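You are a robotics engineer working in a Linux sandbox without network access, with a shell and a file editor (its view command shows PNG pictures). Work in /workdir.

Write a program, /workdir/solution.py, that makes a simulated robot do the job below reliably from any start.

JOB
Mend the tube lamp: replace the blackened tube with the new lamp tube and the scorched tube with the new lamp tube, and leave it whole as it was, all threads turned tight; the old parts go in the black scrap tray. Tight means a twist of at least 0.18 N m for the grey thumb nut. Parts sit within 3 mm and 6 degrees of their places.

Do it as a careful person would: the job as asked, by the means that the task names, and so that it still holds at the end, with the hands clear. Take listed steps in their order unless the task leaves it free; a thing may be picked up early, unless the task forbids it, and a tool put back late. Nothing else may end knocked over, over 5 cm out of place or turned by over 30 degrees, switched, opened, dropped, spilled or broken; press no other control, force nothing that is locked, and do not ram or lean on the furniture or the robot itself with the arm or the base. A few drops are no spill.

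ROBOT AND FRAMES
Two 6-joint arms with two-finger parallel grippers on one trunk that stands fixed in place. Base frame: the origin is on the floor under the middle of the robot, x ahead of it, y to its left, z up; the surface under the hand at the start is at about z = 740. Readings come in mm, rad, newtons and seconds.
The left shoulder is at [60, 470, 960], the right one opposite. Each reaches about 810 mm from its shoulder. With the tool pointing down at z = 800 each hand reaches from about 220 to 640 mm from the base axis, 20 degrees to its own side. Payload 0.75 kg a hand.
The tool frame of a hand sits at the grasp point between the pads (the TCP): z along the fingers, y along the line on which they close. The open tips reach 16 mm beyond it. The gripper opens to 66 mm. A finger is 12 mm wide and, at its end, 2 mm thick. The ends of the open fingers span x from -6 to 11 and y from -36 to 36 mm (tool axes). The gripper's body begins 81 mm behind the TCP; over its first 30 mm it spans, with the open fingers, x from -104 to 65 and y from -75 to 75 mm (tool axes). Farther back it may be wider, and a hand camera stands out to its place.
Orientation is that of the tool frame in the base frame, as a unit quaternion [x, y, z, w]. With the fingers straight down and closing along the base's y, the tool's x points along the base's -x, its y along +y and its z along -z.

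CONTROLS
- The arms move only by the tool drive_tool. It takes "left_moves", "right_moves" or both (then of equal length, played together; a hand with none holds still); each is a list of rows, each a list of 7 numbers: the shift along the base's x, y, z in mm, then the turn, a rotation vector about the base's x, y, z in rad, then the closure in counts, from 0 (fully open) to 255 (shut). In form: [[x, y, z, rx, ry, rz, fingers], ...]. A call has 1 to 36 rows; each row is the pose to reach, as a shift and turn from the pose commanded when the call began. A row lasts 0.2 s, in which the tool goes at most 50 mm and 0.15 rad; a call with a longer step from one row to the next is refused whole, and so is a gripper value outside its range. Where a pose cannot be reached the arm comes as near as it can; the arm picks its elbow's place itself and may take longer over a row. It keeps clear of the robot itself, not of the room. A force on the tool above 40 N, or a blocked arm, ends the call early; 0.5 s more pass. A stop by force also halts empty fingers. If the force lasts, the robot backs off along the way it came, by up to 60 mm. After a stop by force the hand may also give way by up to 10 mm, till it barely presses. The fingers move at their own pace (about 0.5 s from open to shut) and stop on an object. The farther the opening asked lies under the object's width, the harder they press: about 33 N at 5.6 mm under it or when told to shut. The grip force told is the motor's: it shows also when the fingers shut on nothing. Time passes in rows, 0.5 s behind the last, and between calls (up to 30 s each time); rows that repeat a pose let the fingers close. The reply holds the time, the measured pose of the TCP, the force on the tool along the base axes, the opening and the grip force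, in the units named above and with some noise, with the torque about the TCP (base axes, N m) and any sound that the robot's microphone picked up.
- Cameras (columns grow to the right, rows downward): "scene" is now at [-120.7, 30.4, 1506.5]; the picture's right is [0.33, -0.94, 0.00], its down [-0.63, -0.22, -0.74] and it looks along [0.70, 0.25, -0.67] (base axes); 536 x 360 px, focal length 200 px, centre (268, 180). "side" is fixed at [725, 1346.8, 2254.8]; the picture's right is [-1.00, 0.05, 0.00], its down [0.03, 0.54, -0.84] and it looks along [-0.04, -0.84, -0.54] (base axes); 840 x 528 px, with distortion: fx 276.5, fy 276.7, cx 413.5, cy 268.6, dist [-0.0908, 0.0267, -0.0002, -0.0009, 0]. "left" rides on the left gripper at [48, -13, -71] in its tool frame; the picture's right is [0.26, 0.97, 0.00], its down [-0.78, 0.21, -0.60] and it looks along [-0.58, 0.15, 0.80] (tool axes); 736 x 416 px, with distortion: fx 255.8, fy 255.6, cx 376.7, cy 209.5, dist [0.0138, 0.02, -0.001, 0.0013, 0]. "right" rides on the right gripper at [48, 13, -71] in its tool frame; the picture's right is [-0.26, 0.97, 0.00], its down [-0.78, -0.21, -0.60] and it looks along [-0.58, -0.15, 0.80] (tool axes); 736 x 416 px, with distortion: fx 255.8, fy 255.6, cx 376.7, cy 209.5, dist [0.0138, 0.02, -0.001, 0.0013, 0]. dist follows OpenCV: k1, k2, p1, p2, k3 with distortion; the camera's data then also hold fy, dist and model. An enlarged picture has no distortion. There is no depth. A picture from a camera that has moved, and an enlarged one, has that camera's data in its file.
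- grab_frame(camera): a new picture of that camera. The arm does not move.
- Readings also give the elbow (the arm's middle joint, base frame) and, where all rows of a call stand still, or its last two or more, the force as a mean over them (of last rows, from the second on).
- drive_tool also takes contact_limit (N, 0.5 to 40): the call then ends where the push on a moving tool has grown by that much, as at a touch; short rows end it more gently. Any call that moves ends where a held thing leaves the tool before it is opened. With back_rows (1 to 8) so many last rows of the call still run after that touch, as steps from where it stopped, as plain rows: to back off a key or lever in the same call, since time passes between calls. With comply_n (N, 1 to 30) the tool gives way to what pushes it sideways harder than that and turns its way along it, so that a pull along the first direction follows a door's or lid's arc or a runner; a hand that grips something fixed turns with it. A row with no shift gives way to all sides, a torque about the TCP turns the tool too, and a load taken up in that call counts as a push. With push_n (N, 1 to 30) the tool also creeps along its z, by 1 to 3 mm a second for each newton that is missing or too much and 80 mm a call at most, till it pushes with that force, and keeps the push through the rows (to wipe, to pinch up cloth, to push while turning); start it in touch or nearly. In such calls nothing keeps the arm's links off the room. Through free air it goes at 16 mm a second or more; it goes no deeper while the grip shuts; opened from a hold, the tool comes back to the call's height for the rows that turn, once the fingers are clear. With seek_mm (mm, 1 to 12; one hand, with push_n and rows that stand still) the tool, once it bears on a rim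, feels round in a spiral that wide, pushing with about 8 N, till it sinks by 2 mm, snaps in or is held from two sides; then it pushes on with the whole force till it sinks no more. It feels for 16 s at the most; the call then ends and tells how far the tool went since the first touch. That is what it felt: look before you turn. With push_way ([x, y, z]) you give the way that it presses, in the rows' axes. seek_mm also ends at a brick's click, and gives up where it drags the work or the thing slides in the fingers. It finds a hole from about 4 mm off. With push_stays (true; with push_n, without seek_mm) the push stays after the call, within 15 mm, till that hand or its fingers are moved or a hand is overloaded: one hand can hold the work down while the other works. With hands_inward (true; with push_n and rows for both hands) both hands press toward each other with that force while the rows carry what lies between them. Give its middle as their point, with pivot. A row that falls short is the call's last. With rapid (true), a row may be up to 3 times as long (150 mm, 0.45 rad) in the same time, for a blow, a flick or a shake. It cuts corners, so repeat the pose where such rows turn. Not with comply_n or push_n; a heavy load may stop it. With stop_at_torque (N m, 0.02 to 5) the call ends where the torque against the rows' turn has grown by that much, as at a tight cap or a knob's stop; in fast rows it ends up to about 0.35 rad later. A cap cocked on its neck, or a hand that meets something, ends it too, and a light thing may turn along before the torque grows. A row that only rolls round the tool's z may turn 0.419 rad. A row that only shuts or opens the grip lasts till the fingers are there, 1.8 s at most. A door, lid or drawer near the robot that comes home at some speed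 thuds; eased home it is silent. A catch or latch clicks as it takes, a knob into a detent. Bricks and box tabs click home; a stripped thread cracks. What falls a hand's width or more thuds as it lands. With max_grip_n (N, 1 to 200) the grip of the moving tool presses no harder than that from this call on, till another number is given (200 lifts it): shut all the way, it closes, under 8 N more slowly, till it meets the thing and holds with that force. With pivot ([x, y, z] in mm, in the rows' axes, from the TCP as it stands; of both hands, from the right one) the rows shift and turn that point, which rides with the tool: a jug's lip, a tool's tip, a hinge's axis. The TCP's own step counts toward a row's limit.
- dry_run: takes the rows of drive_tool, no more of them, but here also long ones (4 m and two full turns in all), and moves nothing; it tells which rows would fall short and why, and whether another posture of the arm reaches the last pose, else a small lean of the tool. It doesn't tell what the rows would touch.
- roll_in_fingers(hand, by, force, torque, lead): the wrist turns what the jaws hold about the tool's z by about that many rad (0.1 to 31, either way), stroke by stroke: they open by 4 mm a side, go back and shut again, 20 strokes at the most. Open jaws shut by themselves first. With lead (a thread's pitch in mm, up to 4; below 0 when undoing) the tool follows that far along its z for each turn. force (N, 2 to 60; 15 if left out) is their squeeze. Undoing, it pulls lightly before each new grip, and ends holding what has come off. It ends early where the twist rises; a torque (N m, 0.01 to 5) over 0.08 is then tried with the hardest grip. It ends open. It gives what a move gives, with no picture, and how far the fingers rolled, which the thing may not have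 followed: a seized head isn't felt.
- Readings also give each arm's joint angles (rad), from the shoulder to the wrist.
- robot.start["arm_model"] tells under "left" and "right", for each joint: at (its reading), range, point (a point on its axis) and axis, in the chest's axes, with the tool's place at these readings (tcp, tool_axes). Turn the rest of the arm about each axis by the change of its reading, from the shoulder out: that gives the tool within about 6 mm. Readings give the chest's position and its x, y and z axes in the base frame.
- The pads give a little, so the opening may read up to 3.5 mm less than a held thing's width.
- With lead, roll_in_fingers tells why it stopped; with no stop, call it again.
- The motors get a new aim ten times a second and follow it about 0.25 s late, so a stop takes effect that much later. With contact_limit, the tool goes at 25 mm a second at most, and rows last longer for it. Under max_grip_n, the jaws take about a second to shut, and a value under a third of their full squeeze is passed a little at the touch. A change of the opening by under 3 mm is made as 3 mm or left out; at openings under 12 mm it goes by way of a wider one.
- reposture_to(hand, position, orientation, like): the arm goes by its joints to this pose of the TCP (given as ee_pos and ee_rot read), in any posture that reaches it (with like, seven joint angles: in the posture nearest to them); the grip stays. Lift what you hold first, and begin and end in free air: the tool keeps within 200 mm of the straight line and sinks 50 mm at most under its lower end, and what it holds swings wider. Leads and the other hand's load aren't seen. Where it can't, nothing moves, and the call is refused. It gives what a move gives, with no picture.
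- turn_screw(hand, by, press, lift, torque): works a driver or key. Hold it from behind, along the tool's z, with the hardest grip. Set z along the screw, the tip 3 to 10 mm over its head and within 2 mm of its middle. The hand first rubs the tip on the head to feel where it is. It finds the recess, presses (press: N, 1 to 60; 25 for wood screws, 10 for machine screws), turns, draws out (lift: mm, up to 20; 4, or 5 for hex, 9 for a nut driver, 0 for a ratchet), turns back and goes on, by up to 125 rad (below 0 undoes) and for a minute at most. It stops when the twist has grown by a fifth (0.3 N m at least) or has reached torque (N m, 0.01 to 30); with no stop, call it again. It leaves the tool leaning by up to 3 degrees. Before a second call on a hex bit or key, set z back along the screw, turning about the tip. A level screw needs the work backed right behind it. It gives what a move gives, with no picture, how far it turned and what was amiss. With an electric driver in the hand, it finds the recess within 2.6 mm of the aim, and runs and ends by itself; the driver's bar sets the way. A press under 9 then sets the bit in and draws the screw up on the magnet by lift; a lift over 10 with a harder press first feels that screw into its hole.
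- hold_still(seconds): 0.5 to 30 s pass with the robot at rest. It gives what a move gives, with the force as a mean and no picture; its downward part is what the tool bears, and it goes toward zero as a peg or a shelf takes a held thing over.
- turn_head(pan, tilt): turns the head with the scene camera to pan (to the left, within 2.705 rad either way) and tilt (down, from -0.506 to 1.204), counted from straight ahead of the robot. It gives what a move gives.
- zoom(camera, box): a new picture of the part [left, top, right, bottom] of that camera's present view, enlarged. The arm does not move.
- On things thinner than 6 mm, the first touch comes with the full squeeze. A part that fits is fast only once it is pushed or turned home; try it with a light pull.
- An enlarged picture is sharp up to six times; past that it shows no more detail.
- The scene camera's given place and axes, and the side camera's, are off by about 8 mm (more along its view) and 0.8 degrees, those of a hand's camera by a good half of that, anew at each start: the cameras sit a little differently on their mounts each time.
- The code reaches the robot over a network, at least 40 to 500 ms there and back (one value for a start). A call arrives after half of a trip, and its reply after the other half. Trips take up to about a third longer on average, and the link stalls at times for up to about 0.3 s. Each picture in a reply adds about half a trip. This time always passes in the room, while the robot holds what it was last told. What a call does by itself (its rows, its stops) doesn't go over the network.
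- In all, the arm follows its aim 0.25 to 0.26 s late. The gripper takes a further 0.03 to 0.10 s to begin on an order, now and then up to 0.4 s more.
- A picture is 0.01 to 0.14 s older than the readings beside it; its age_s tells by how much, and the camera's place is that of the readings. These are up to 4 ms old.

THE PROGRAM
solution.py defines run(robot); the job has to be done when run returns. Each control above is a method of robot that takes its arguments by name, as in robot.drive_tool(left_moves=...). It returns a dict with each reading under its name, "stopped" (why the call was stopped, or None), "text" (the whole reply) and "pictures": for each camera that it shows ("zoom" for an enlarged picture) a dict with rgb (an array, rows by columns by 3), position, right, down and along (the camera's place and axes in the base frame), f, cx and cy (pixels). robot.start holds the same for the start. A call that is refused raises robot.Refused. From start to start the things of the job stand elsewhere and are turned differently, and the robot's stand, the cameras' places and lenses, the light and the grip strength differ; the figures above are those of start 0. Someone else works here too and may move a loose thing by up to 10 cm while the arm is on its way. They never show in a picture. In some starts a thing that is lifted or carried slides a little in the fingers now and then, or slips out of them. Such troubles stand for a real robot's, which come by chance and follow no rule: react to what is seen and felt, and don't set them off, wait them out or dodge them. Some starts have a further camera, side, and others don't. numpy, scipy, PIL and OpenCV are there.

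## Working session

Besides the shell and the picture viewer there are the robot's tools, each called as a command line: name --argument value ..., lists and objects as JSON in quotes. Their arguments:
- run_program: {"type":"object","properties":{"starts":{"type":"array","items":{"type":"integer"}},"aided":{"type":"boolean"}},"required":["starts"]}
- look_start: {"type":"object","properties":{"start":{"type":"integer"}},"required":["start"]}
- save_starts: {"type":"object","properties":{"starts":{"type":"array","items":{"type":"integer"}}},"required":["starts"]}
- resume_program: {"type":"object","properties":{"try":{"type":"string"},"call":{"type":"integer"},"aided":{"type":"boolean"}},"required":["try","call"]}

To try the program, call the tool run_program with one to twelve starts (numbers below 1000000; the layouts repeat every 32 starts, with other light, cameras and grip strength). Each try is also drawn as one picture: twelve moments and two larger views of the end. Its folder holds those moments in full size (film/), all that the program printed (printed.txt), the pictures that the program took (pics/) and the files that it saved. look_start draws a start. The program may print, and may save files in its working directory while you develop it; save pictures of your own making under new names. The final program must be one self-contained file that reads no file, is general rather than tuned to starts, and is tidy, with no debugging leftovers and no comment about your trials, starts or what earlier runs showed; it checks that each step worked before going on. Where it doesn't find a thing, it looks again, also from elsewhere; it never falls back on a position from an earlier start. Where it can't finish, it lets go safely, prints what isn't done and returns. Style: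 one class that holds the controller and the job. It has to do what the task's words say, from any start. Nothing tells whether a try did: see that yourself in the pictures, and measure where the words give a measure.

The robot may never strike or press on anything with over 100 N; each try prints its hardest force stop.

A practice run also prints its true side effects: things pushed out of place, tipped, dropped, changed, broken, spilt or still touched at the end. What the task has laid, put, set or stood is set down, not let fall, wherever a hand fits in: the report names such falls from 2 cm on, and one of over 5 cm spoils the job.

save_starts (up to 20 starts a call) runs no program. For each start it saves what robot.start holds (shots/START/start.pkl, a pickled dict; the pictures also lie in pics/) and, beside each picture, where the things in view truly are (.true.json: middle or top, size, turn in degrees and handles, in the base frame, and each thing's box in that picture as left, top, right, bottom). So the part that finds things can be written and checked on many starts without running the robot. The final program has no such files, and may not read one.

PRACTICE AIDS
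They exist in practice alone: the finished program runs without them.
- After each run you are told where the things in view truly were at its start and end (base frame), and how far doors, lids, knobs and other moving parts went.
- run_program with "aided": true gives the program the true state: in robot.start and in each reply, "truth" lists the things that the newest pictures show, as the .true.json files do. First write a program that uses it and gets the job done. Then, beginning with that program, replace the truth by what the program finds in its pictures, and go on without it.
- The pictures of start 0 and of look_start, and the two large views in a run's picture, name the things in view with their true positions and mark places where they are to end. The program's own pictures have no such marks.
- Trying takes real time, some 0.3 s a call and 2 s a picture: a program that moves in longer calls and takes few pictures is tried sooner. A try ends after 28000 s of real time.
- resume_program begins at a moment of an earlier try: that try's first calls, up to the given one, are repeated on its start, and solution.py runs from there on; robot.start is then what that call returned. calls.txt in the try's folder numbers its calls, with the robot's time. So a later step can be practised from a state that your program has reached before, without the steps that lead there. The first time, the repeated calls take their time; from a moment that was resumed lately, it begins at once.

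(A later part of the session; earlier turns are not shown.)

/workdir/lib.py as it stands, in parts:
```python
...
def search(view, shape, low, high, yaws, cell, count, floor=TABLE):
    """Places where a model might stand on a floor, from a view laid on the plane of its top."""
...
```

run_program --starts '[213,214,215,219,220,225,243,200,201,202,203,210]' --aided true

```text
start 213: the program ran to its end; ended at 1972 s after 911 calls; force stops 0; side effects: lamp nut0 on the floor; picture: runs/044_start213/film.png
truly, at the start (base frame, mm): tube lamp middle [407.0, 119.0, 799.0], turned -97.0 degrees; lamp hood middle [374.0, 123.0, 851.0], turned -97.0 degrees; lamp tube middle [458.0, 476.0, 762.0], turned -100.0 degrees; lamp tube middle [448.0, 418.0, 762.0], turned -100.0 degrees; grey thumb nut middle [389.0, 244.0, 855.0], turned -97.0 degrees; grey thumb nut middle [359.0, 2.0, 855.0], turned -97.0 degrees; black scrap tray top [401.0, -345.0, 744.0], turned -50.0 degrees; black scrap tray middle [401.0, -345.0, 755.0], turned -50.0 degrees
truly, at the end (base frame, mm): tube lamp middle [364.0, 164.0, 799.0], turned -100.0 degrees; lamp hood middle [331.0, 169.0, 851.0], turned -100.0 degrees; grey thumb nut middle [500.0, 571.0, 747.0], turned -24.0 degrees; blackened tube middle [387.0, -327.0, 753.0], turned -50.0 degrees; scorched tube middle [417.0, -364.0, 753.0], turned -50.0 degrees; black scrap tray top [401.0, -345.0, 744.0], turned -50.0 degrees; blue tube tray middle [456.0, 446.0, 752.0], turned -100.0 degrees; black scrap tray middle [401.0, -345.0, 755.0], turned -50.0 degrees

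start 214: the program ran to its end; ended at 2161 s after 927 calls; force stops 0; side effects: none; picture: runs/044_start214/film.png
truly, at the start (base frame, mm): tube lamp middle [464.0, 203.0, 799.0], turned -65.0 degrees; lamp hood middle [434.0, 189.0, 851.0], turned -65.0 degrees; lamp tube middle [404.0, 578.0, 762.0], turned -95.0 degrees; lamp tube middle [399.0, 520.0, 762.0], turned -95.0 degrees; grey thumb nut middle [382.0, 300.0, 855.0], turned -65.0 degrees; grey thumb nut middle [486.0, 79.0, 855.0], turned -65.0 degrees; black scrap tray top [446.0, -193.0, 744.0], turned -107.0 degrees; black scrap tray middle [446.0, -193.0, 755.0], turned -107.0 degrees; blue tube tray middle [405.0, 549.0, 752.0], turned -95.0 degrees; tube lamp leaflet middle [760.0, 251.0, 873.0], turned -92.0 degrees
truly, at the end (base frame, mm): tube lamp middle [463.0, 197.0, 799.0], turned -67.0 degrees; lamp hood middle [432.0, 184.0, 851.0], turned -68.0 degrees; lamp tube middle [424.0, 261.0, 806.0], turned -67.0 degrees; lamp tube middle [462.0, 169.0, 806.0], turned -67.0 degrees; grey thumb nut middle [480.0, 71.0, 855.0], turned 25.0 degrees; blackened tube middle [453.0, -166.0, 753.0], turned 74.0 degrees; scorched tube middle [444.0, -216.0, 753.0], turned 73.0 degrees; black scrap tray top [447.0, -192.0, 744.0], turned -107.0 degrees; blue tube tray middle [405.0, 549.0, 752.0], turned -95.0 degrees
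truly, parts that move: pink mailer left inner wall turns from 90 (shut) to 0 (open) degrees: 0 at the start, 0 to 0 on the way, 0 at the end

start 215: the program ran to its end; ended at 1340 s after 614 calls; force stops 0; side effects: none; picture: runs/044_start215/film.png
truly, at the start (base frame, mm): tube lamp middle [474.0, 180.0, 799.0], turned -137.0 degrees; lamp hood middle [451.0, 204.0, 851.0], turned -137.0 degrees; lamp tube middle [446.0, 528.0, 762.0], turned -107.0 degrees; lamp tube middle [430.0, 473.0, 762.0], turned -107.0 degrees; grey thumb nut middle [541.0, 287.0, 855.0], turned -137.0 degrees; grey thumb nut middle [362.0, 121.0, 855.0], turned -137.0 degrees; black scrap tray top [508.0, -243.0, 744.0], turned -71.0 degrees; black scrap tray middle [508.0, -243.0, 755.0], turned -71.0 degrees; blue tube tray middle [441.0, 500.0, 752.0], turned -107.0 degrees
truly, at the end (base frame, mm): tube lamp middle [467.0, 53.0, 799.0], turned -132.0 degrees; lamp reflector middle [443.0, 76.0, 819.0], turned -132.0 degrees; lamp hood middle [792.0, -383.0, 763.0], turned -151.0 degrees; lamp tube middle [509.0, 116.0, 806.0], turned -132.0 degrees; lamp tube middle [476.0, 79.0, 806.0], turned -132.0 degrees; lamp tube middle [442.0, 42.0, 806.0], turned -132.0 degrees; grey thumb nut middle [433.0, 367.0, 747.0], turned -118.0 degrees; grey thumb nut middle [503.0, 617.0, 747.0], turned -122.0 degrees; blackened tube middle [497.0, -214.0, 753.0], turned 110.0 degrees; scorched tube middle [518.0, -264.0, 753.0], turned 109.0 degrees; black scrap tray top [508.0, -243.0, 744.0], turned -71.0 degrees; blue tube tray middle [441.0, 499.0, 752.0], turned -107.0 degrees
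truly, parts that move: pink mailer left inner wall turns from 90 (shut) to 0 (open) degrees: 0 at the start, 0 to 0 on the way, 0 at the end

start 219: the program ran to its end; ended at 1831 s after 938 calls; force stops 0; side effects: none; picture: runs/044_start219/film.png
truly, at the start (base frame, mm): tube lamp middle [462.0, 141.0, 799.0], turned -48.0 degrees; lamp hood middle [438.0, 119.0, 851.0], turned -48.0 degrees; lamp tube middle [491.0, 520.0, 762.0], turned -89.0 degrees; lamp tube middle [492.0, 462.0, 762.0], turned -89.0 degrees; grey thumb nut middle [355.0, 209.0, 855.0], turned -48.0 degrees; grey thumb nut middle [520.0, 29.0, 855.0], turned -48.0 degrees; black scrap tray top [533.0, -261.0, 744.0], turned -58.0 degrees; blue tube tray middle [495.0, 491.0, 752.0], turned -89.0 degrees; black scrap tray middle [533.0, -261.0, 755.0], turned -58.0 degrees
truly, at the end (base frame, mm): tube lamp middle [461.0, 138.0, 799.0], turned -52.0 degrees; lamp hood middle [435.0, 118.0, 851.0], turned -52.0 degrees; grey thumb nut middle [360.0, 213.0, 855.0], turned 102.0 degrees; grey thumb nut middle [511.0, 22.0, 855.0], turned 112.0 degrees; blackened tube middle [524.0, -242.0, 753.0], turned 123.0 degrees; scorched tube middle [548.0, -282.0, 753.0], turned 123.0 degrees; black scrap tray top [533.0, -261.0, 744.0], turned -58.0 degrees; blue tube tray middle [495.0, 491.0, 752.0], turned -89.0 degrees

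start 220: the program ran to its end; ended at 1146 s after 529 calls; force stops 2, the hardest at 58 N; side effects: lamp tube0 is still touched; tube lamp is still touched; picture: runs/044_start220/film.png
truly, at the start (base frame, mm): tube lamp middle [458.0, 104.0, 799.0], turned -36.0 degrees; lamp hood middle [438.0, 77.0, 851.0], turned -36.0 degrees; lamp tube middle [458.0, 473.0, 762.0], turned -93.0 degrees; lamp tube middle [454.0, 415.0, 762.0], turned -93.0 degrees; grey thumb nut middle [339.0, 149.0, 855.0], turned -36.0 degrees; grey thumb nut middle [537.0, 6.0, 855.0], turned -36.0 degrees; black scrap tray top [500.0, -356.0, 744.0], turned -89.0 degrees; black scrap tray middle [500.0, -356.0, 755.0], turned -89.0 degrees; blue tube tray middle [460.0, 444.0, 752.0], turned -93.0 degrees
truly, at the end (base frame, mm): tube lamp middle [358.0, 503.0, 816.0], turned 3.0 degrees; lamp reflector middle [593.0, -148.0, 750.0], turned -91.0 degrees; lamp hood middle [361.0, -133.0, 763.0], turned -1.0 degrees; lamp tube middle [283.0, 488.0, 817.0], turned 3.0 degrees; lamp tube middle [333.0, 491.0, 821.0], turned 3.0 degrees; lamp tube middle [456.0, 415.0, 765.0], turned -94.0 degrees; lamp tube middle [433.0, 497.0, 830.0], turned 3.0 degrees; blackened tube middle [500.0, -335.0, 753.0], turned 92.0 degrees; scorched tube middle [383.0, 494.0, 826.0], turned 3.0 degrees; black scrap tray top [500.0, -356.0, 744.0], turned -89.0 degrees; blue tube tray middle [460.0, 444.0, 752.0], turned -93.0 degrees; black scrap tray middle [500.0, -356.0, 755.0], turned -89.0 degrees
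truly, parts that move: pink mailer left inner wall turns from 90 (shut) to 0 (open) degrees: 0 at the start, 0 to 0 on the way, 0 at the end

start 225: the program ran to its end; ended at 1894 s after 881 calls; force stops 0; side effects: none; picture: runs/044_start225/film.png
truly, at the start (base frame, mm): tube lamp middle [412.0, 66.0, 799.0], turned -87.0 degrees; lamp hood middle [379.0, 65.0, 851.0], turned -87.0 degrees; lamp tube middle [381.0, 483.0, 762.0], turned -99.0 degrees; lamp tube middle [372.0, 426.0, 762.0], turned -99.0 degrees; grey thumb nut middle [374.0, 187.0, 855.0], turned -87.0 degrees; grey thumb nut middle [385.0, -57.0, 855.0], turned -87.0 degrees; black scrap tray top [518.0, -381.0, 744.0], turned -114.0 degrees; blue tube tray middle [380.0, 454.0, 752.0], turned -99.0 degrees; black scrap tray middle [518.0, -381.0, 755.0], turned -114.0 degrees
truly, at the end (base frame, mm): tube lamp middle [409.0, 63.0, 799.0], turned -90.0 degrees; lamp hood middle [376.0, 64.0, 851.0], turned -90.0 degrees; lamp tube middle [397.0, 138.0, 806.0], turned -90.0 degrees; lamp tube middle [397.0, 38.0, 806.0], turned -90.0 degrees; grey thumb nut middle [375.0, 185.0, 855.0], turned 62.0 degrees; grey thumb nut middle [376.0, -59.0, 855.0], turned 73.0 degrees; blackened tube middle [528.0, -359.0, 753.0], turned 66.0 degrees; scorched tube middle [508.0, -404.0, 753.0], turned 66.0 degrees; black scrap tray top [518.0, -381.0, 744.0], turned -114.0 degrees; blue tube tray middle [380.0, 454.0, 752.0], turned -99.0 degrees; black scrap tray middle [518.0, -381.0, 755.0], turned -114.0 degrees
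truly, parts that move: pink mailer left inner wall turns from 90 (shut) to 0 (open) degrees: 0 at the start, 0 to 0 on the way, 0 at the end

start 243: the program ran to its end; ended at 1711 s after 820 calls; force stops 0; side effects: none; picture: runs/044_start243/film.png
truly, at the start (base frame, mm): tube lamp middle [458.0, 93.0, 799.0], turned -118.0 degrees; lamp hood middle [428.0, 108.0, 851.0], turned -118.0 degrees; lamp tube middle [423.0, 583.0, 762.0], turned -106.0 degrees; lamp tube middle [407.0, 527.0, 762.0], turned -106.0 degrees; grey thumb nut middle [485.0, 216.0, 855.0], turned -118.0 degrees; grey thumb nut middle [372.0, 0.0, 855.0], turned -118.0 degrees; black scrap tray top [401.0, -174.0, 744.0], turned -99.0 degrees; black scrap tray middle [401.0, -174.0, 755.0], turned -99.0 degrees; blue tube tray middle [418.0, 554.0, 752.0], turned -106.0 degrees
truly, at the end (base frame, mm): tube lamp middle [449.0, 99.0, 799.0], turned -118.0 degrees; lamp hood middle [420.0, 114.0, 851.0], turned -118.0 degrees; lamp tube middle [475.0, 171.0, 806.0], turned -118.0 degrees; lamp tube middle [427.0, 83.0, 806.0], turned -118.0 degrees; grey thumb nut middle [478.0, 222.0, 855.0], turned 20.0 degrees; grey thumb nut middle [362.0, 8.0, 855.0], turned 23.0 degrees; blackened tube middle [403.0, -146.0, 753.0], turned 82.0 degrees; scorched tube middle [395.0, -199.0, 753.0], turned -98.0 degrees; black scrap tray top [401.0, -174.0, 744.0], turned -99.0 degrees; blue tube tray middle [418.0, 554.0, 752.0], turned -106.0 degrees

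start 200: the program ran to its end; ended at 1646 s after 837 calls; force stops 0; side effects: none; picture: runs/044_start200/film.png
truly, at the start (base frame, mm): tube lamp middle [380.0, -16.0, 799.0], turned -89.0 degrees; lamp hood middle [347.0, -16.0, 851.0], turned -89.0 degrees; lamp tube middle [428.0, 580.0, 762.0], turned -86.0 degrees; lamp tube middle [433.0, 522.0, 762.0], turned -86.0 degrees; grey thumb nut middle [346.0, 106.0, 855.0], turned -89.0 degrees; grey thumb nut middle [349.0, -138.0, 855.0], turned -89.0 degrees; black scrap tray top [501.0, -245.0, 744.0], turned -89.0 degrees; black scrap tray middle [501.0, -245.0, 755.0], turned -89.0 degrees
truly, at the end (base frame, mm): tube lamp middle [378.0, -14.0, 799.0], turned -90.0 degrees; lamp hood middle [344.0, -14.0, 851.0], turned -90.0 degrees; lamp tube middle [367.0, 61.0, 806.0], turned -90.0 degrees; lamp tube middle [366.0, -39.0, 806.0], turned -90.0 degrees; grey thumb nut middle [346.0, 108.0, 855.0], turned 66.0 degrees; grey thumb nut middle [344.0, -136.0, 855.0], turned 66.0 degrees; blackened tube middle [504.0, -220.0, 753.0], turned 91.0 degrees; scorched tube middle [507.0, -267.0, 753.0], turned 92.0 degrees; black scrap tray top [501.0, -245.0, 744.0], turned -89.0 degrees; blue tube tray middle [434.0, 551.0, 752.0], turned -86.0 degrees

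start 201: the program ran to its end; ended at 1933 s after 947 calls; force stops 0; side effects: none; picture: runs/044_start201/film.png
truly, at the start (base frame, mm): tube lamp middle [520.0, 271.0, 799.0], turned -104.0 degrees; lamp hood middle [488.0, 279.0, 851.0], turned -104.0 degrees; lamp tube middle [476.0, 584.0, 762.0], turned -104.0 degrees; lamp tube middle [462.0, 528.0, 762.0], turned -104.0 degrees; grey thumb nut middle [518.0, 397.0, 855.0], turned -104.0 degrees; grey thumb nut middle [458.0, 161.0, 855.0], turned -104.0 degrees; black scrap tray top [575.0, -228.0, 744.0], turned -64.0 degrees; blue tube tray middle [472.0, 555.0, 752.0], turned -104.0 degrees
truly, at the end (base frame, mm): tube lamp middle [521.0, 275.0, 799.0], turned -106.0 degrees; lamp hood middle [489.0, 284.0, 851.0], turned -106.0 degrees; grey thumb nut middle [523.0, 402.0, 855.0], turned 61.0 degrees; grey thumb nut middle [455.0, 167.0, 855.0], turned 57.0 degrees; blackened tube middle [569.0, -210.0, 753.0], turned 116.0 degrees; scorched tube middle [592.0, -252.0, 753.0], turned 116.0 degrees; black scrap tray top [575.0, -228.0, 744.0], turned -64.0 degrees; blue tube tray middle [472.0, 555.0, 752.0], turned -104.0 degrees

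start 202: the program ran to its end; ended at 1578 s after 676 calls; force stops 0; side effects: tube lamp is still touched; picture: runs/044_start202/film.png
truly, at the start (base frame, mm): tube lamp middle [442.0, 81.0, 799.0], turned -94.0 degrees; lamp hood middle [409.0, 84.0, 851.0], turned -94.0 degrees; lamp tube middle [384.0, 483.0, 762.0], turned -95.0 degrees; lamp tube middle [378.0, 425.0, 762.0], turned -95.0 degrees; grey thumb nut middle [419.0, 206.0, 855.0], turned -94.0 degrees; grey thumb nut middle [400.0, -38.0, 855.0], turned -94.0 degrees; black scrap tray top [446.0, -346.0, 744.0], turned -121.0 degrees; black scrap tray middle [446.0, -346.0, 755.0], turned -121.0 degrees; blue tube tray middle [385.0, 454.0, 752.0], turned -95.0 degrees; tube lamp leaflet middle [760.0, 78.0, 873.0], turned -78.0 degrees
truly, at the end (base frame, mm): tube lamp middle [331.0, 447.0, 841.0], turned -112.0 degrees; lamp reflector middle [564.0, -173.0, 750.0], turned -121.0 degrees; lamp hood middle [673.0, -393.0, 763.0], turned -120.0 degrees; lamp tube middle [353.0, 520.0, 852.0], turned -113.0 degrees; lamp tube middle [333.0, 474.0, 852.0], turned -112.0 degrees; lamp tube middle [304.0, 228.0, 749.0], turned 158.0 degrees; lamp tube middle [296.0, 381.0, 852.0], turned -112.0 degrees; grey thumb nut middle [545.0, 377.0, 747.0], turned -85.0 degrees; grey thumb nut middle [331.0, -212.0, 747.0], turned -113.0 degrees; blackened tube middle [458.0, -323.0, 753.0], turned -121.0 degrees; scorched tube middle [435.0, -364.0, 753.0], turned -120.0 degrees; black scrap tray top [446.0, -346.0, 744.0], turned -121.0 degrees; blue tube tray middle [333.0, 548.0, 752.0], turned -50.0 degrees; black scrap tray middle [446.0, -346.0, 755.0], turned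 -121.0 degrees
truly, parts that move: pink mailer left inner wall turns from 90 (shut) to 0 (open) degrees: 0 at the start, 0 to 0 on the way, 0 at the end

start 203: the program ran to its end; ended at 2072 s after 950 calls; force stops 0; side effects: none; picture: runs/044_start203/film.png
truly, at the start (base frame, mm): tube lamp middle [465.0, 119.0, 799.0], turned -142.0 degrees; lamp hood middle [444.0, 145.0, 851.0], turned -142.0 degrees; lamp tube middle [525.0, 524.0, 762.0], turned -104.0 degrees; lamp tube middle [510.0, 468.0, 762.0], turned -104.0 degrees; grey thumb nut middle [541.0, 220.0, 855.0], turned -142.0 degrees; grey thumb nut middle [348.0, 70.0, 855.0], turned -142.0 degrees; black scrap tray top [532.0, -279.0, 744.0], turned -103.0 degrees; black scrap tray middle [532.0, -279.0, 755.0], turned -103.0 degrees; blue tube tray middle [521.0, 495.0, 752.0], turned -104.0 degrees
truly, at the end (base frame, mm): tube lamp middle [455.0, 122.0, 799.0], turned -138.0 degrees; lamp hood middle [433.0, 146.0, 851.0], turned -138.0 degrees; lamp tube middle [504.0, 180.0, 806.0], turned -138.0 degrees; lamp tube middle [429.0, 114.0, 806.0], turned -138.0 degrees; grey thumb nut middle [524.0, 227.0, 855.0], turned 11.0 degrees; grey thumb nut middle [362.0, 85.0, 857.0], turned 59.0 degrees; blackened tube middle [542.0, -256.0, 753.0], turned 77.0 degrees; scorched tube middle [531.0, -303.0, 753.0], turned 77.0 degrees; black scrap tray top [532.0, -279.0, 744.0], turned -103.0 degrees; blue tube tray middle [521.0, 495.0, 752.0], turned -104.0 degrees
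truly, parts that move: pink mailer left inner wall turns from 90 (shut) to 0 (open) degrees: 0 at the start, 0 to 0 on the way, 0 at the end

start 210: the program ran to its end; ended at 1482 s after 679 calls; force stops 0; side effects: none; picture: runs/044_start210/film.png
truly, at the start (base frame, mm): tube lamp middle [439.0, 211.0, 799.0], turned -106.0 degrees; lamp hood middle [407.0, 220.0, 851.0], turned -106.0 degrees; lamp tube middle [458.0, 531.0, 762.0], turned -94.0 degrees; lamp tube middle [454.0, 473.0, 762.0], turned -94.0 degrees; grey thumb nut middle [441.0, 338.0, 855.0], turned -106.0 degrees; grey thumb nut middle [374.0, 103.0, 855.0], turned -106.0 degrees; black scrap tray top [393.0, -259.0, 744.0], turned -107.0 degrees; black scrap tray middle [393.0, -259.0, 755.0], turned -107.0 degrees; blue tube tray middle [459.0, 502.0, 752.0], turned -94.0 degrees
truly, at the end (base frame, mm): tube lamp middle [398.0, 120.0, 799.0], turned -100.0 degrees; lamp reflector middle [484.0, -83.0, 809.0], turned -92.0 degrees; lamp hood middle [638.0, -312.0, 763.0], turned -100.0 degrees; lamp tube middle [399.0, 196.0, 806.0], turned -100.0 degrees; lamp tube middle [391.0, 147.0, 806.0], turned -100.0 degrees; lamp tube middle [382.0, 98.0, 806.0], turned -100.0 degrees; lamp tube middle [374.0, 48.0, 806.0], turned -100.0 degrees; grey thumb nut middle [427.0, 629.0, 747.0], turned -40.0 degrees; grey thumb nut middle [508.0, 368.0, 747.0], turned -86.0 degrees; blackened tube middle [400.0, -235.0, 753.0], turned -107.0 degrees; scorched tube middle [388.0, -282.0, 753.0], turned -107.0 degrees; black scrap tray top [393.0, -260.0, 744.0], turned -107.0 degrees; blue tube tray middle [459.0, 502.0, 752.0], turned -94.0 degrees;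 black scrap tray middle [393.0, -260.0, 755.0], turned -107.0 degrees
truly, parts that move: pink mailer left inner wall turns from 90 (shut) to 0 (open) degrees: 0 at the start, 0 to 0 on the way, 0 at the end
```

```bash
cd /workdir; for s in 213 214 215 219 220 225 243 200 201 202 203 210; do echo "== $s"; grep -hE "Trying|Stopped|While|mended" runs/044_start$s/out.txt | uniq -c | cut -c1-150; done
```

```text
== 213
      2 Trying again: the scrap tray is not to be seen
      4 Trying again: the nut doesn't take the thread
      2 Trying again: the fingers missed the nut
      1 Stopped because a step failed six times. Not done: close the lamp; put the lamp back in its place.
== 214
      1 Trying again: the nut doesn't take the thread
      1 The lamp is mended.
== 215
      1 Trying again: the left arm was stopped
      1 Trying again: the hands are in each other's way
      1 Trying again: the hood has gone from its place
      1 Trying again: the hood is out of this grip's reach
      1 Stopped because the hood is out of reach. Not done: close the lamp; put the lamp back in its place.
== 219
      1 Trying again: the nut doesn't take the thread
      1 The lamp is mended.
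== 220
      1 Trying again: the new tube doesn't latch
      5 Trying again: the lamp is not to be seen
      1 Stopped because a step failed six times. Not done: change the tubes; close the lamp; put the lamp back in its place.
      1 While letting go: the left arm was stopped
== 225
      1 Trying again: the reflector doesn't sit in its place
      1 The lamp is mended.
== 243
      1 The lamp is mended.
== 200
      1 The lamp is mended.
== 201
      1 Trying again: the hood doesn't go down
      1 The lamp is mended.
== 202
      1 Trying again: the new tube doesn't latch
      3 Trying again: the left arm was stopped
      2 Trying again: the lamp is not to be seen
      1 Stopped because a step failed six times. Not done: change the tubes; close the lamp; put the lamp back in its place.
== 203
      1 Trying again: the hood doesn't go down
      1 Trying again: the nut has gone from its place
      1 Trying again: the fingers missed the nut
      4 Trying again: the fingers don't get round the lamp
      1 Stopped because a step failed six times. Not done: close the lamp; put the lamp back in its place.
== 210
      1 Trying again: the reflector doesn't sit in its place
      2 Trying again: the reflector slipped out of the fingers
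      1 Trying again: the reflector is not where it seemed to be
      1 Trying again: the reflector has gone from its place
      1 Trying again: the reflector is not where it seemed to be
      1 Stopped because a step failed six times. Not done: close the lamp; put the lamp back in its place.
```

```bash
cd /workdir && grep -n -B62 -A8 -m1 "Trying" runs/044_start220/out.txt | grep -v "loose \|held new" | cut -c1-190
```

```text
127-[324] r down 4 t=698 p=[-2.2  1.   1. ] F=[-4.7 -2.2  4.2] Tz=-0.13 w=25.9 f=14.6
128-  [330] r find scrap tray share 1.00 sup 92 sc 76 cov 1.00 sp 0.3 moved [-1.6  1.1 -1. ] [-0.5 -0.2 -0.4]
129-   in the tray [-22.1 -74.9  13.8 -23.1  78.1  17. ]
130-  [334] l fix new tube share 0.99 sup 73 sc 50 cov 0.53 sp 0.7 moved [-0.5 -0.6 -0.2] [-0.2 -0.   0.2]
131-  [336] l fix new tube share 0.86 sup 58 sc 34 cov 0.39 sp 0.4 moved [ 0.1 -0.3  0.1] [-0.3 -0.1  0.1]
132-  [338] l fix new tube share 0.92 sup 61 sc 37 cov 0.46 sp 0.4 moved [ 0.4 -0.2  0.6] [-0.2  0.   0.2]
133-[338] l closed in t=724 p=[-0.6  0.4 -0.3] F=[1.9 0.5 2.8] Tz=-0.09 w=43.9 f=0.0
134-[339] l grasped new tube t=725 p=[ -0.  -13.7  11.5] F=[ 1.5 -0.3  3.6] Tz=-0.08 w=31.0 f=30.6
137-  [345] r fix lamp share 0.88 sup 418 sc 296 cov 0.69 sp 0.1 moved [ 0.5 -0.3  0. ] [-0.  -0.1 -0.1]
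138-holder 0 [ 37. 133.] (20, 40, 0) 36.0 0.2
139-  [347] r refine lamp share 0.98 sup 142 sc 102 cov 0.21 sp 0.5 moved [-0.4 -0.3 -1. ] [ 0.3 -0.1  0. ]
140-[353] r holding t=752 p=[-1.   0.7 -0. ] F=[ 1.6 -5.5 30. ] Tz=-0.03 w=0.0 f=22.0
141-  [355] l fix lamp share 0.97 sup 68 sc 50 cov 0.10 sp 0.4 moved [-0.3 -0.1  0.6] [-0.2  0.3  0.1]
143-  [358] l refine lamp share 0.86 sup 122 sc 80 cov 0.18 sp 0.1 moved [-0.1  0.2  0.1] [-0.1 -0.1 -0. ]
145-  [362] l refine lamp share 0.97 sup 77 sc 54 cov 0.13 sp 0.4 moved [0.5 0.5 0.2] [-0.   0.1  0.1]
147-  [366] l refine lamp share 0.96 sup 70 sc 48 cov 0.12 sp 0.3 moved [-0.6 -0.2 -0.2] [ 0.  0. -0.]
148-[366] l entering [ -1.5 -14.   -0.5] aim [0. 0. 0.] t=770 p=[-76.5  56.9  77. ] F=[-3.2  4.4  1.5] Tz=-0.07 w=31.0 f=31.1
151-  [369] l refine lamp share 0.90 sup 79 sc 52 cov 0.12 sp 0.2 moved [0.1 0.1 0.1] [0.  0.  0.1]
152-[369] l entering [ 0.9 -7.   0.3] aim [1.2 0.  0.7] t=774 p=[-74.2  64.1  77.8] F=[-5.1  5.1  0.6] Tz=-0.12 w=31.0 f=30.9
155-  [372] l refine lamp share 0.94 sup 77 sc 52 cov 0.12 sp 0.2 moved [-0.3  0.1 -0. ] [ 0. -0.  0.]
157-  [375] l refine lamp share 0.92 sup 74 sc 51 cov 0.12 sp 0.2 moved [-0.2 -0.5 -0.3] [-0.1  0.   0.1]
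158-[375] l push 0 [-0.  -0.2  0.4] t=779 p=[-75.1  71.   77.7] F=[-15.8   2.5   4.5] Tz=0.18 w=31.0 f=31.3
160-  [379] l refine lamp share 0.93 sup 76 sc 52 cov 0.12 sp 0.2 moved [-0.2  0.5  0.3] [ 0.1 -0.1 -0.2]
161-[379] l push 4 [ 0.  -0.3  0.6] t=784 p=[-75.1  71.1  77.8] F=[-14.8   4.4   3.5] Tz=-0.33 w=31.0 f=31.1
163-  [383] l refine lamp share 0.97 sup 78 sc 52 cov 0.13 sp 0.2 moved [ 0.3  0.2 -0.1] [-0. -0.  0.]
164-[383] l push 7 [ 0.  -0.5  0.7] t=788 p=[-75.1  71.   77.8] F=[-17.1   2.2   9.6] Tz=-0.11 w=31.0 f=30.9
167-  [387] l refine lamp share 0.95 sup 80 sc 51 cov 0.12 sp 0.2 moved [-3.1  3.8  0.2] [ 0.   0.1 -1.9]
168-[387] l push 10 [-0.2 -0.2  0.5] t=793 p=[-75.   71.5  77.6] F=[-11.3  -1.1   5.1] Tz=-0.32 w=31.0 f=31.5
171-  [391] l refine lamp share 0.92 sup 76 sc 48 cov 0.12 sp 0.2 moved [-1.6  1.9  0.2] [-0. -0. -1.]
172-[391] l push 12 [-0.1 -0.2  0.6] t=798 p=[-74.9  71.7  77.4] F=[-13.   -1.2   9.9] Tz=-0.19 w=31.0 f=31.0
175-  [395] l refine lamp share 0.69 sup 53 sc 24 cov 0.08 sp 0.3 moved [-3.5 -3.7 -0.4] [ 0.3 -0.  -1.7]
176-[395] l push 14 [0.  7.5 0.5] t=803 p=[-74.7  79.9  76.9] F=[-8.1 -4.1  9.6] Tz=-0.23 w=31.0 f=30.7
179-  [399] l refine lamp share 0.64 sup 45 sc 22 cov 0.07 sp 0.3 moved [-3.7 -1.7 -0.1] [ 0.1  0.1 -1.2]
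180-[399] l push 16 [-0.3  8.3  0.6] t=808 p=[-75.1  81.2  76.6] F=[-6.  -5.4  6.2] Tz=-0.06 w=31.0 f=31.1
183-  [403] l refine lamp share 0.51 sup 36 sc 9 cov 0.06 sp 0.4 moved [ 2.2  0.7 -1.5] [-0.4 -0.3  0.1]
184-[403] l push 18 [-3.3 11.7  0.2] t=814 p=[-78.6  84.4  76.3] F=[ 1.1 -7.7  0.1] Tz=-0.24 w=31.1 f=31.6
187-  [407] l refine lamp share 0.54 sup 28 sc 8 cov 0.05 sp 0.5 moved [-1.3 -0.7 -0.9] [ 0.4 -0.1 -0.6]
188-[407] l push 20 [-5.4 12.3  0.3] t=820 p=[-80.4  85.4  76. ] F=[  6.9 -11.1  -4.5] Tz=-0.35 w=31.3 f=31.0
189:Trying again: the new tube doesn't latch
190-      gap 35.0
191-    <415> stopped in row 8 (left hand): the force on the tool passed its limit at 40 N (the readings are from after the stop); the commanded pose is now the measured one
192-  [428] r fix lamp share 0.23 sup 107 sc -113 cov 0.18 sp 0.3 moved [  5.8 -17.5   0.9] [-0.3 -0.1  0.7]
193-  [431] r find lamp share 0.31 sup 135 sc -58 cov 0.25 sp 0.5 moved [54.3 29.1 -3.7] [-0.4  1.7  4.5]
194-  [433] r find lamp share 0.33 sup 88 sc -25 cov 0.31 sp 1.6 moved [-204.4  -94.1    4.2] [ 3.  -0.4 11.9]
195-  [435] r find lamp share 0.29 sup 90 sc -39 cov 0.21 sp 1.6 moved [-169.5  -41.3   -0.5] [0.  0.2 1.1]
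196-  [437] r find lamp share 0.36 sup 88 sc -13 cov 0.36 sp 2.3 moved [-177.3   16.8    2.8] [-2.7  0.2 -2.1]
197-  [439] r find lamp share 0.29 sup 86 sc -43 cov 0.24 sp 1.2 moved [-184.3  -63.4    0.6] [ 0.4  1.  12.6]
```

```bash
cd /workdir && grep -n -B62 -A8 -m1 "Trying" runs/044_start202/out.txt | grep -v "loose \|held new" | cut -c1-190
```

```text
206-  [463] r fix lamp share 0.85 sup 272 sc 175 cov 0.46 sp 0.3 moved [ 0.   0.4 -0.2] [-0.1  0.2 -0. ]
207-holder 2 [112. 132.] (40, 40, 0) 32.0 0.49
208-  [465] r refine lamp share 0.83 sup 237 sc 141 cov 0.47 sp 0.3 moved [ 0.9  0.1 -1.8] [ 0.8 -0.4  0.2]
209-[471] r holding t=1085 p=[-0.   1.   0.2] F=[ 3.9 -3.9 28.9] Tz=-0.12 w=0.0 f=24.5
210-  [473] l fix lamp share 0.96 sup 139 sc 99 cov 0.20 sp 0.3 moved [-1.2 -0.3  1.8] [-0.8  0.1 -0.1]
212-  [476] l refine lamp share 0.92 sup 204 sc 140 cov 0.28 sp 0.2 moved [-0.2  0.1  0.3] [ 0.1 -0.1 -0.1]
215-  [481] l refine lamp share 0.81 sup 120 sc 76 cov 0.17 sp 0.3 moved [ 0.3 -0.  -0.3] [0.1 0.1 0.2]
218-  [485] l refine lamp share 0.83 sup 119 sc 77 cov 0.17 sp 0.3 moved [-0.1 -0.8  0.5] [0.  0.  0.1]
219-[485] l entering [ -0.2 -15.5  -1.9] aim [0. 0. 0.] t=1105 p=[24.8 54.4 76.1] F=[-3.9  6.8  0.9] Tz=-0.05 w=30.8 f=32.2
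222-  [488] l refine lamp share 0.81 sup 114 sc 74 cov 0.16 sp 0.2 moved [-0.2  1.  -0.3] [-0.1  0.  -0.1]
223-[488] l entering [-1.  -8.1  0.1] aim [0.1 0.  1.8] t=1110 p=[23.9 61.7 78. ] F=[-4.1  7.2  0.7] Tz=-0.06 w=30.8 f=32.7
224-      gap 35.0
226-  [491] l refine lamp share 0.82 sup 111 sc 69 cov 0.16 sp 0.2 moved [-1.1  0.8 -0. ] [ 0.  -0.  -0.5]
228-  [494] l refine lamp share 0.81 sup 110 sc 70 cov 0.16 sp 0.2 moved [ 0.   0.2 -0.1] [0.  0.1 0. ]
229-[494] l push 0 [-0.2 -1.4  0.1] t=1117 p=[24.8 68.7 77.8] F=[-14.7   6.6   8.9] Tz=0.01 w=30.8 f=32.9
231-  [498] l refine lamp share 0.77 sup 103 sc 65 cov 0.15 sp 0.2 moved [-0.   0.2 -0. ] [ 0.   0.  -0.1]
232-[498] l push 4 [-0.2 -1.3  0.1] t=1122 p=[24.8 68.8 77.8] F=[-12.3   2.1   4.6] Tz=0.01 w=30.8 f=32.5
233-      gap 35.0
235-  [502] l refine lamp share 0.77 sup 104 sc 69 cov 0.15 sp 0.2 moved [-0.5  0.8 -0.3] [-0.  -0.1 -0.3]
236-[502] l push 7 [-0.  -1.2  0.1] t=1128 p=[25.  68.8 77.9] F=[-14.7   4.6   7. ] Tz=-0.02 w=30.8 f=33.3
237-      gap 35.0
239-  [506] l refine lamp share 0.45 sup 59 sc 10 cov 0.08 sp 0.2 moved [ 2.4  2.8 -1.7] [ 0.  -0.6  1.1]
240-[506] l push 10 [-3.2  5.5  0.5] t=1133 p=[21.6 75.6 78.2] F=[-6.4 -6.2  7.1] Tz=-0.02 w=30.8 f=33.4
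241-      gap 33.0
244-  [510] l refine lamp share 0.46 sup 56 sc 7 cov 0.08 sp 0.3 moved [1.  1.2 1.5] [-0.   0.3  0.6]
245-[510] l push 12 [-3.7  6.2  0.6] t=1139 p=[21.2 76.7 78.1] F=[-4.1 -7.9  5.8] Tz=-0.08 w=30.8 f=33.1
246-      gap 33.0
249-  [514] l refine lamp share 0.44 sup 54 sc 10 cov 0.08 sp 0.3 moved [0.7 2.4 1.1] [ 0.1 -0.1 -0.9]
250-[514] l push 14 [-2.1  5.9 -1.7] t=1146 p=[22.8 75.8 75.6] F=[-8.  -2.9  7.6] Tz=-0.04 w=30.9 f=33.2
251-      gap 32.0
254-  [518] l refine lamp share 0.42 sup 49 sc 2 cov 0.07 sp 0.3 moved [-0.9  0.5  0.9] [-0.2  0.5 -1. ]
255-[518] l push 16 [-6.5  7.9 -1.4] t=1152 p=[18.7 80.2 74.7] F=[-0.6 -9.8  2.4] Tz=-0.01 w=30.9 f=32.9
256-      gap 27.0
259-  [522] l refine lamp share 0.36 sup 36 sc -6 cov 0.05 sp 0.3 moved [-0.9  1.8 -2.2] [ 0.2 -0.3  0.2]
260-[522] l push 18 [-12.9  17.4   0. ] t=1158 p=[12.2 91.5 77. ] F=[-0.3 -7.5  6. ] Tz=-0.45 w=30.9 f=32.7
261-      gap 26.0
264-  [526] l refine lamp share 0.37 sup 38 sc -6 cov 0.06 sp 0.4 moved [0.9 1.9 0.3] [ 0.3  0.3 -1.1]
265-[526] l push 20 [-14.3  14.4  -1.2] t=1165 p=[10.8 89.2 75. ] F=[ 6.5 -9.9  2.4] Tz=0.02 w=31.3 f=33.2
266:Trying again: the new tube doesn't latch
267-      gap 28.0
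268-      gap 28.0
269-      gap 28.0
270-      gap 28.0
271-      gap 28.0
272-      gap 28.0
273-      gap 28.0
274-      gap 25.0
```

```bash
cd /workdir && cat > t52.py <<'E'
import re,glob,sys
for f in sorted(glob.glob(sys.argv[1])):
    seq=[];mv=0
    for l in open(f):
        m=re.search(r'refine lamp.*moved \[ *(\S+) +(\S+)',l)
        if m: mv=(float(m[1])**2+float(m[2])**2)**.5
        m=re.search(r'push (\d+) \[ *(\S+) +(\S+) +(\S+?) *\].*F=\[ *(\S+) +(\S+)',l)
        if m: seq.append(f'{m[1]}:{float(m[3]):.1f}/{(float(m[5])**2+float(m[6])**2)**.5:.0f}N'+(f'(m{mv:.0f})' if mv>1.2 else ''))
        elif 'snap' in l: seq.append('SNAP')
        elif 'seated?' in l: seq.append('|')
    if seq: print(f[5:17],' '.join(seq)[:200])
E
python3 t52.py 'runs/04[024]_start*/out.txt'; grep -h "snap\|sound\|heard" runs/044_start*/out.txt | sed 's/<[0-9]*>//' | sort | uniq -c
```

```text
040_start160 0:-0.8/11N SNAP 4:-0.0/17N | 0:-1.7/20N SNAP 4:-1.9/17N |
040_start165 0:-1.2/20N SNAP 4:-0.6/16N | 0:-1.5/23N SNAP 4:-0.5/14N(m2) |
040_start167 0:-0.9/21N 4:-1.0/17N SNAP 7:-0.3/14N | 0:-1.5/20N SNAP 4:-0.6/21N |
040_start168 SNAP 0:-0.7/25N | SNAP 0:-0.6/20N |
040_start170 0:-0.9/14N SNAP 4:-0.3/17N | SNAP 0:-1.0/13N |
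040_start172 SNAP 0:-0.1/12N | 0:-1.3/13N SNAP 4:-0.6/8N(m3) |
040_start173 SNAP 0:-0.4/22N | SNAP 0:-0.3/19N |
040_start174 0:-1.0/12N 4:-0.9/16N SNAP 7:-0.1/15N | 0:-1.1/16N 4:-1.2/18N SNAP 7:-0.4/16N |
040_start175 SNAP 0:-0.5/17N | 0:-1.7/20N SNAP 4:-0.8/18N |
040_start176 0:-1.4/16N SNAP 4:-0.3/17N | 0:-1.7/17N SNAP 4:-1.0/18N |
040_start177 0:-0.0/8N 4:0.3/13N 7:-0.1/14N SNAP 10:0.2/7N(m2) | 0:-1.2/20N SNAP 4:-0.4/15N |
040_start179 0:-1.1/24N 4:-1.2/18N SNAP 7:-0.0/12N |
042_start181 0:-0.8/16N 4:-0.5/17N 7:-1.0/17N SNAP 10:-0.3/15N |
042_start182 SNAP 0:-0.3/18N |
042_start183 0:-1.2/22N SNAP 4:-0.6/15N |
042_start185 0:-0.5/13N SNAP 4:0.3/24N(m1) | 0:-0.9/15N SNAP 4:-0.1/14N |
042_start186 0:-1.3/20N SNAP 4:-0.4/15N | 0:-1.7/24N(m1) SNAP 4:-0.9/9N(m3) |
042_start190 0:-1.1/17N 4:-1.0/17N SNAP 7:-0.3/13N | 0:-1.0/10N SNAP 4:-0.5/12N |
042_start191 0:-1.4/15N SNAP 4:-0.9/21N | SNAP 0:-1.6/19N |
042_start193 0:-1.7/16N SNAP 4:-0.8/17N |
042_start199 SNAP 0:-1.0/19N | SNAP 0:-0.5/11N |
042_start211 0:-1.0/10N SNAP 4:-0.2/19N | SNAP 0:-0.8/17N |
044_start200 0:-2.8/24N SNAP 4:-1.9/18N | 0:-1.4/17N SNAP 4:-0.7/18N |
044_start201 0:-0.4/12N 4:-0.6/12N SNAP 7:-0.0/13N | 0:-1.7/15N SNAP 4:-0.9/13N |
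044_start202 SNAP 0:0.1/14N | 0:-1.4/16N 4:-1.3/12N 7:-1.2/15N 10:5.5/9N(m4) 12:6.2/9N(m2) 14:5.9/9N(m2) 16:7.9/10N 18:17.4/8N(m2) 20:14.4/12N(m2) SNAP
044_start203 0:-2.0/19N SNAP 4:-1.0/18N | 0:-2.1/19N 4:-2.2/16N SNAP 7:-1.3/16N |
044_start210 0:-1.4/15N SNAP 4:-0.4/17N | 0:-2.7/17N SNAP 4:-0.6/20N |
044_start213 SNAP 0:-0.7/18N | SNAP 0:-0.6/15N |
044_start214 0:-1.6/17N 4:-1.9/18N SNAP 7:-0.9/20N | 0:-2.0/21N SNAP 4:-1.3/22N |
044_start215 SNAP 0:-1.2/16N | SNAP 0:-1.2/20N | |
044_start219 0:-0.8/18N SNAP 4:-0.3/15N | 0:-1.5/23N SNAP 4:-1.4/11N |
044_start220 0:-0.2/16N 4:-0.3/15N 7:-0.5/17N 10:-0.2/11N(m5) 12:-0.2/13N(m2) 14:7.5/9N(m5) 16:8.3/8N(m4) 18:11.7/8N(m2) 20:12.3/13N(m1)
044_start225 0:-0.6/14N SNAP 4:-0.1/12N | 0:-1.7/18N 4:-1.5/19N 7:-1.3/15N(m2) SNAP 10:3.1/9N(m5) |
044_start243 SNAP 0:-0.8/15N | 0:-1.5/21N 4:-1.4/22N SNAP 7:-0.3/9N |
     24      heard: pop
     21      heard: snap
      1      heard: thud, thud, thud
      1      left hand out of reach, approached as far as the arm can: row 2 (row 2: joint 2 at its end (1 is at the shoulder); short by 3.0 mm and 0.0 rad) heard: snap
```

```bash
cd /workdir && awk '/CHECKPOINT hood/{p=1} p' runs/044_start213/out.txt | grep -v "loose \|over stud" | cut -c1-150 | sed 's/ Tz=.* w=/ w=/' | awk 'NR<=48'; echo ...; tail -42 runs/044_start213/out.txt | grep -v "loose \|over stud\|File\|~~" | cut -c1-150 | sed 's/ Tz=.* w=/ w=/' | head -24
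```

```text
CHECKPOINT hood 604 1351.7
  [607] l fix nut share 0.94 sup 33 sc 22 cov 0.93 sp 0.5 moved [-0.9 -1.3  1.5] [ 0.  -0.1  0. ]
  [609] l fix nut share 0.94 sup 33 sc 22 cov 0.93 sp 0.5 moved [ 0.2  0.1 -0.3] [ 0.  -0.1 -0. ]
  [611] l fix nut share 0.81 sup 34 sc 21 cov 0.81 sp 0.4 moved [-0.4  0.3  1. ] [ 0.1 -0.   0. ]
  [613] l fix nut share 0.93 sup 39 sc 27 cov 0.93 sp 0.4 moved [ 1.3  0.9 -2.7] [-0.2  0.  -0. ]
[615] l closed in t=1369 p=[0.8 1.3 1.4] F=[-4.  -1.4  2.3] w=44.5 f=0.1
[616] l grasped nut t=1371 p=[ 1.7  0.1 17.1] F=[-2.  -0.3  4.7] w=25.0 f=22.4
  [618] l held nut share 0.97 sup 34 sc 24 cov 0.81 sp 0.4 moved [1.  0.3 0. ] [ 0. -0.  0.]
  [620] l fix lamp share 0.97 sup 67 sc 48 cov 0.19 sp 1.2 moved [ 0.1  1.1 -0.3] [0.2 0.3 0.2]
  [622] l held nut share 0.97 sup 34 sc 24 cov 0.81 sp 0.4 moved [-0.1  0.2  0.2] [-0.1 -0.1 -0. ]
  [623] l refine lamp share 0.92 sup 74 sc 49 cov 0.20 sp 1.0 moved [-0.2  0.6  0.6] [ 0.1 -0.1  0. ]
  [625] l refine lamp share 1.00 sup 35 sc 27 cov 0.10 sp 0.6 moved [ 0.2 -0.6  0.1] [-0.1 -0.2 -0.2]
[630] l on stud t=1395 p=[ 2.9  0.4 -8.7] F=[-3.9  0.6 14.1] w=25.0 f=22.8
[632] l started t=1400 p=[-2.3  4.2 -6.5] F=[-2.7 -2.2  5.5] w=24.8 f=21.8
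[634] l pulled: gap 8.0 short -0.8 share 0.81 48 1.8 t=1401 p=[-1.9  1.2 31.2] F=[ 0.8  0.  -4.8] w=24.8 f=21.8
  [637] l held nut share 0.89 sup 31 sc 18 cov 0.74 sp 0.4 moved [2.8 0.5 0.4] [0.1 0.3 0. ]
  [638] l refine lamp share 0.94 sup 76 sc 53 cov 0.21 sp 1.0 moved [-0.2  0.4 -0.5] [0.1 0.2 0.2]
  [640] l refine lamp share 1.00 sup 35 sc 27 cov 0.10 sp 0.6 moved [ 0.3 -0.2  0.3] [-0.1 -0.2 -0.3]
[642] l on stud t=1420 p=[ 1.9 -0.  -6.5] F=[-1.5 -0.7  8.7] w=24.7 f=21.4
[644] l started t=1425 p=[-2.4 -0.5 -3.8] F=[-8.9  4.9  9.7] w=24.4 f=21.2
[646] l pulled: gap 7.5 short -0.2 share 0.85 51 1.7 t=1426 p=[ 2.1  0.5 30.2] F=[-0.5  0.4 -5.1] w=24.4 f=21.1
  [649] l held nut share 0.56 sup 19 sc 5 cov 0.45 sp 0.6 moved [-0.1  1.3  0.6] [ 0.1 -0.   0. ]
  [650] l refine lamp share 0.92 sup 73 sc 48 cov 0.20 sp 1.0 moved [-0.4  0.3 -0.3] [0.  0.2 0.3]
  [652] l refine lamp share 1.00 sup 35 sc 27 cov 0.10 sp 0.6 moved [ 0.3 -0.4  0.5] [-0.1 -0.2 -0.2]
[656] l on stud t=1447 p=[ 0.9  0.2 -5.1] F=[ 0.5 -0.1  4.5] w=24.4 f=21.0
[658] l started t=1452 p=[-2.   0.3 -2.4] F=[-8.1  4.2  8.8] w=24.4 f=20.8
[660] l pulled: gap 6.6 short 0.9 share 0.83 50 1.7 t=1454 p=[ 1.3  1.9 28.5] F=[ 0.2 -0.4 -4.3] w=24.4 f=21.2
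Trying again: the nut doesn't take the thread
  [670] l fix lamp share 0.95 sup 69 sc 48 cov 0.20 sp 1.2 moved [-0.1  0.1 -0.6] [0.  0.1 0.2]
  [672] l held nut share 0.50 sup 17 sc 2 cov 0.40 sp 0.6 moved [-0.7  1.6  0.5] [ 0.1 -0.1  0. ]
  [673] l refine lamp share 0.93 sup 75 sc 50 cov 0.21 sp 1.0 moved [0.  0.3 0.1] [0.  0.1 0. ]
  [675] l refine lamp share 1.00 sup 34 sc 26 cov 0.09 sp 0.6 moved [ 0.1 -0.3  0.5] [-0.  -0.2 -0.2]
[677] l on stud t=1489 p=[ 0.2  0.1 -3.8] F=[-1.1  0.9  0.7] w=24.4 f=21.3
[679] l started t=1494 p=[ 1.9 -2.2 -0.8] F=[-1.8  1.5  1.5] w=24.3 f=20.1
[681] l pulled: gap 7.9 short -0.7 share 0.86 51 1.7 t=1496 p=[ 1.2  2.3 29.6] F=[ 0.5  0.3 -5.2] w=24.3 f=20.4
  [684] l held nut share 0.44 sup 15 sc -0 cov 0.36 sp 0.6 moved [-2.   0.7 -0.6] [0.1 0.1 0. ]
  [685] l refine lamp share 0.86 sup 65 sc 42 cov 0.18 sp 1.1 moved [-0.5  0.4 -0.5] [ 0.1  0.1 -0.1]
  [687] l refine lamp share 1.00 sup 33 sc 25 cov 0.09 sp 0.6 moved [ 0.6 -0.3  0.5] [-0.1 -0.1 -0. ]
[690] l on stud t=1515 p=[ 0.3  0.1 -5.1] F=[1.3 0.  3.3] w=24.3 f=20.0
[692] l started t=1520 p=[ 0.5 -1.6 -0.9] F=[-4.6  3.3  1.8] w=24.3 f=19.8
[694] l pulled: gap 7.0 short 0.5 share 0.84 49 1.7 t=1522 p=[ 0.1  2.5 28.3] F=[ 0.4  1.2 -5.5] w=24.3 f=19.9
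  [697] l held nut share 0.41 sup 14 sc 0 cov 0.33 sp 0.6 moved [-2.3  0.4 -0.4] [0.2 0.1 0. ]
  [698] l refine lamp share 0.84 sup 67 sc 44 cov 0.19 sp 1.0 moved [-0.6  0.5 -0.3] [0.1 0.1 0.1]
  [700] l refine lamp share 1.00 sup 32 sc 24 cov 0.09 sp 0.6 moved [ 0.7 -1.3  0.5] [-0.2 -0.1 -0.2]
[703] l on stud t=1542 p=[-0.   0.1 -4.6] F=[-0.1  0.4  2.2] w=24.3 f=20.6
[705] l started t=1547 p=[ 0.5 -2.1 -0.9] F=[-3.2  2.2  1. ] w=24.3 f=20.0
[707] l pulled: gap 5.9 short 1.7 share 0.86 51 1.7 t=1548 p=[ 0.5  2.  27.2] F=[ 0.8  0.9 -5.5] w=24.3 f=20.0
Trying again: the nut doesn't take the thread
...
  [828] l refine lamp share 0.90 sup 67 sc 44 cov 0.19 sp 1.1 moved [-0.5  0.  -0. ] [0.1 0.  0. ]
  [830] l refine lamp share 0.97 sup 33 sc 25 cov 0.09 sp 0.6 moved [ 0.3 -0.1  0.1] [-0.1 -0.  -0.1]
[835] l on stud t=1810 p=[ 0.2  0.8 -4.3] F=[ 1.1 -0.2  3.3] w=24.3 f=20.2
[837] l started t=1815 p=[ 0.2 -1.2 -0.8] F=[-4.   2.3  0.3] w=24.3 f=20.3
[839] l pulled: gap 6.9 short 0.6 share 0.83 50 1.7 t=1817 p=[ 0.6  1.4 28.3] F=[ 0.2 -0.2 -5. ] w=24.3 f=20.2
  [842] l held nut share 0.47 sup 16 sc 1 cov 0.38 sp 0.6 moved [-2.2  0.5 -0.3] [ 0.1  0.1 -0. ]
  [843] l refine lamp share 0.86 sup 67 sc 44 cov 0.19 sp 1.0 moved [-0.3  0.2 -0. ] [0.1 0.1 0.2]
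  [845] l refine lamp share 0.97 sup 32 sc 25 cov 0.09 sp 0.6 moved [ 0.4 -0.2 -0. ] [-0.1 -0.1 -0.2]
[848] l on stud t=1836 p=[ 0.7  0.7 -4.6] F=[ 1.2 -0.7  3.6] w=24.3 f=20.1
[850] l started t=1842 p=[ 1.  -2.6 -1.3] F=[-3.   2.2  0.7] w=24.3 f=20.0
[852] l pulled: gap 5.5 short 1.9 share 0.85 50 1.8 t=1843 p=[-0.4  0.9 27. ] F=[ 0.4 -0.6 -5.1] w=24.3 f=20.6
  [860] l fix lamp share 0.88 sup 103 sc 69 cov 0.29 sp 0.9 moved [ 0.3 -0.5 -0.2] [ 0.2  0.  -0. ]
  [862] l fix lamp share 0.93 sup 113 sc 78 cov 0.32 sp 1.0 moved [-0.7  0.4  0.1] [0.1 0.1 0.2]
  [864] l fix lamp share 0.88 sup 107 sc 74 cov 0.30 sp 0.9 moved [-0.1  0.6 -0.1] [-0.2  0.   0.1]
[864] l closed in t=1866 p=[ 0.5  0.1 -0.1] F=[-0.9 -0.1  2.5] w=44.3 f=0.1
  [866] l refine lamp share 0.93 sup 51 sc 36 cov 0.14 sp 0.6 moved [ 0.1 -0.4  0.5] [-0.1 -0.2 -0.2]
Trying again: the fingers missed the nut
  [879] l fix lamp share 0.84 sup 101 sc 64 cov 0.28 sp 1.1 moved [ 0.4 -0.6 -0.6] [ 0.2  0.  -0. ]
  [881] l fix lamp share 0.92 sup 111 sc 75 cov 0.31 sp 1.0 moved [-0.5  0.1 -0.2] [0.1 0.3 0.1]
  [883] l fix lamp share 0.83 sup 100 sc 65 cov 0.28 sp 0.9 moved [-0.1  1.1  0.4] [-0.2 -0.1  0.1]
[883] l closed in t=1907 p=[ 0.1 -0.6 -0.7] F=[ 0.7 -0.1  2.5] w=44.1 f=0.1
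  [885] l refine lamp share 0.86 sup 44 sc 31 cov 0.12 sp 1.0 moved [ 0.1 -0.5  0.3] [-0.  -0.1 -0.2]
[888] l done up 4.57 twist 0.10 t=1923 p=[-4.   7.9 21.4] F=[4.1 3.  0.2] w=24.6 f=9.6
  [891] l refine lamp share 0.91 sup 52 sc 36 cov 0.14 sp 0.6 moved [-1.   1.5 -0.2] [-0.  -0.  -0.9]
```

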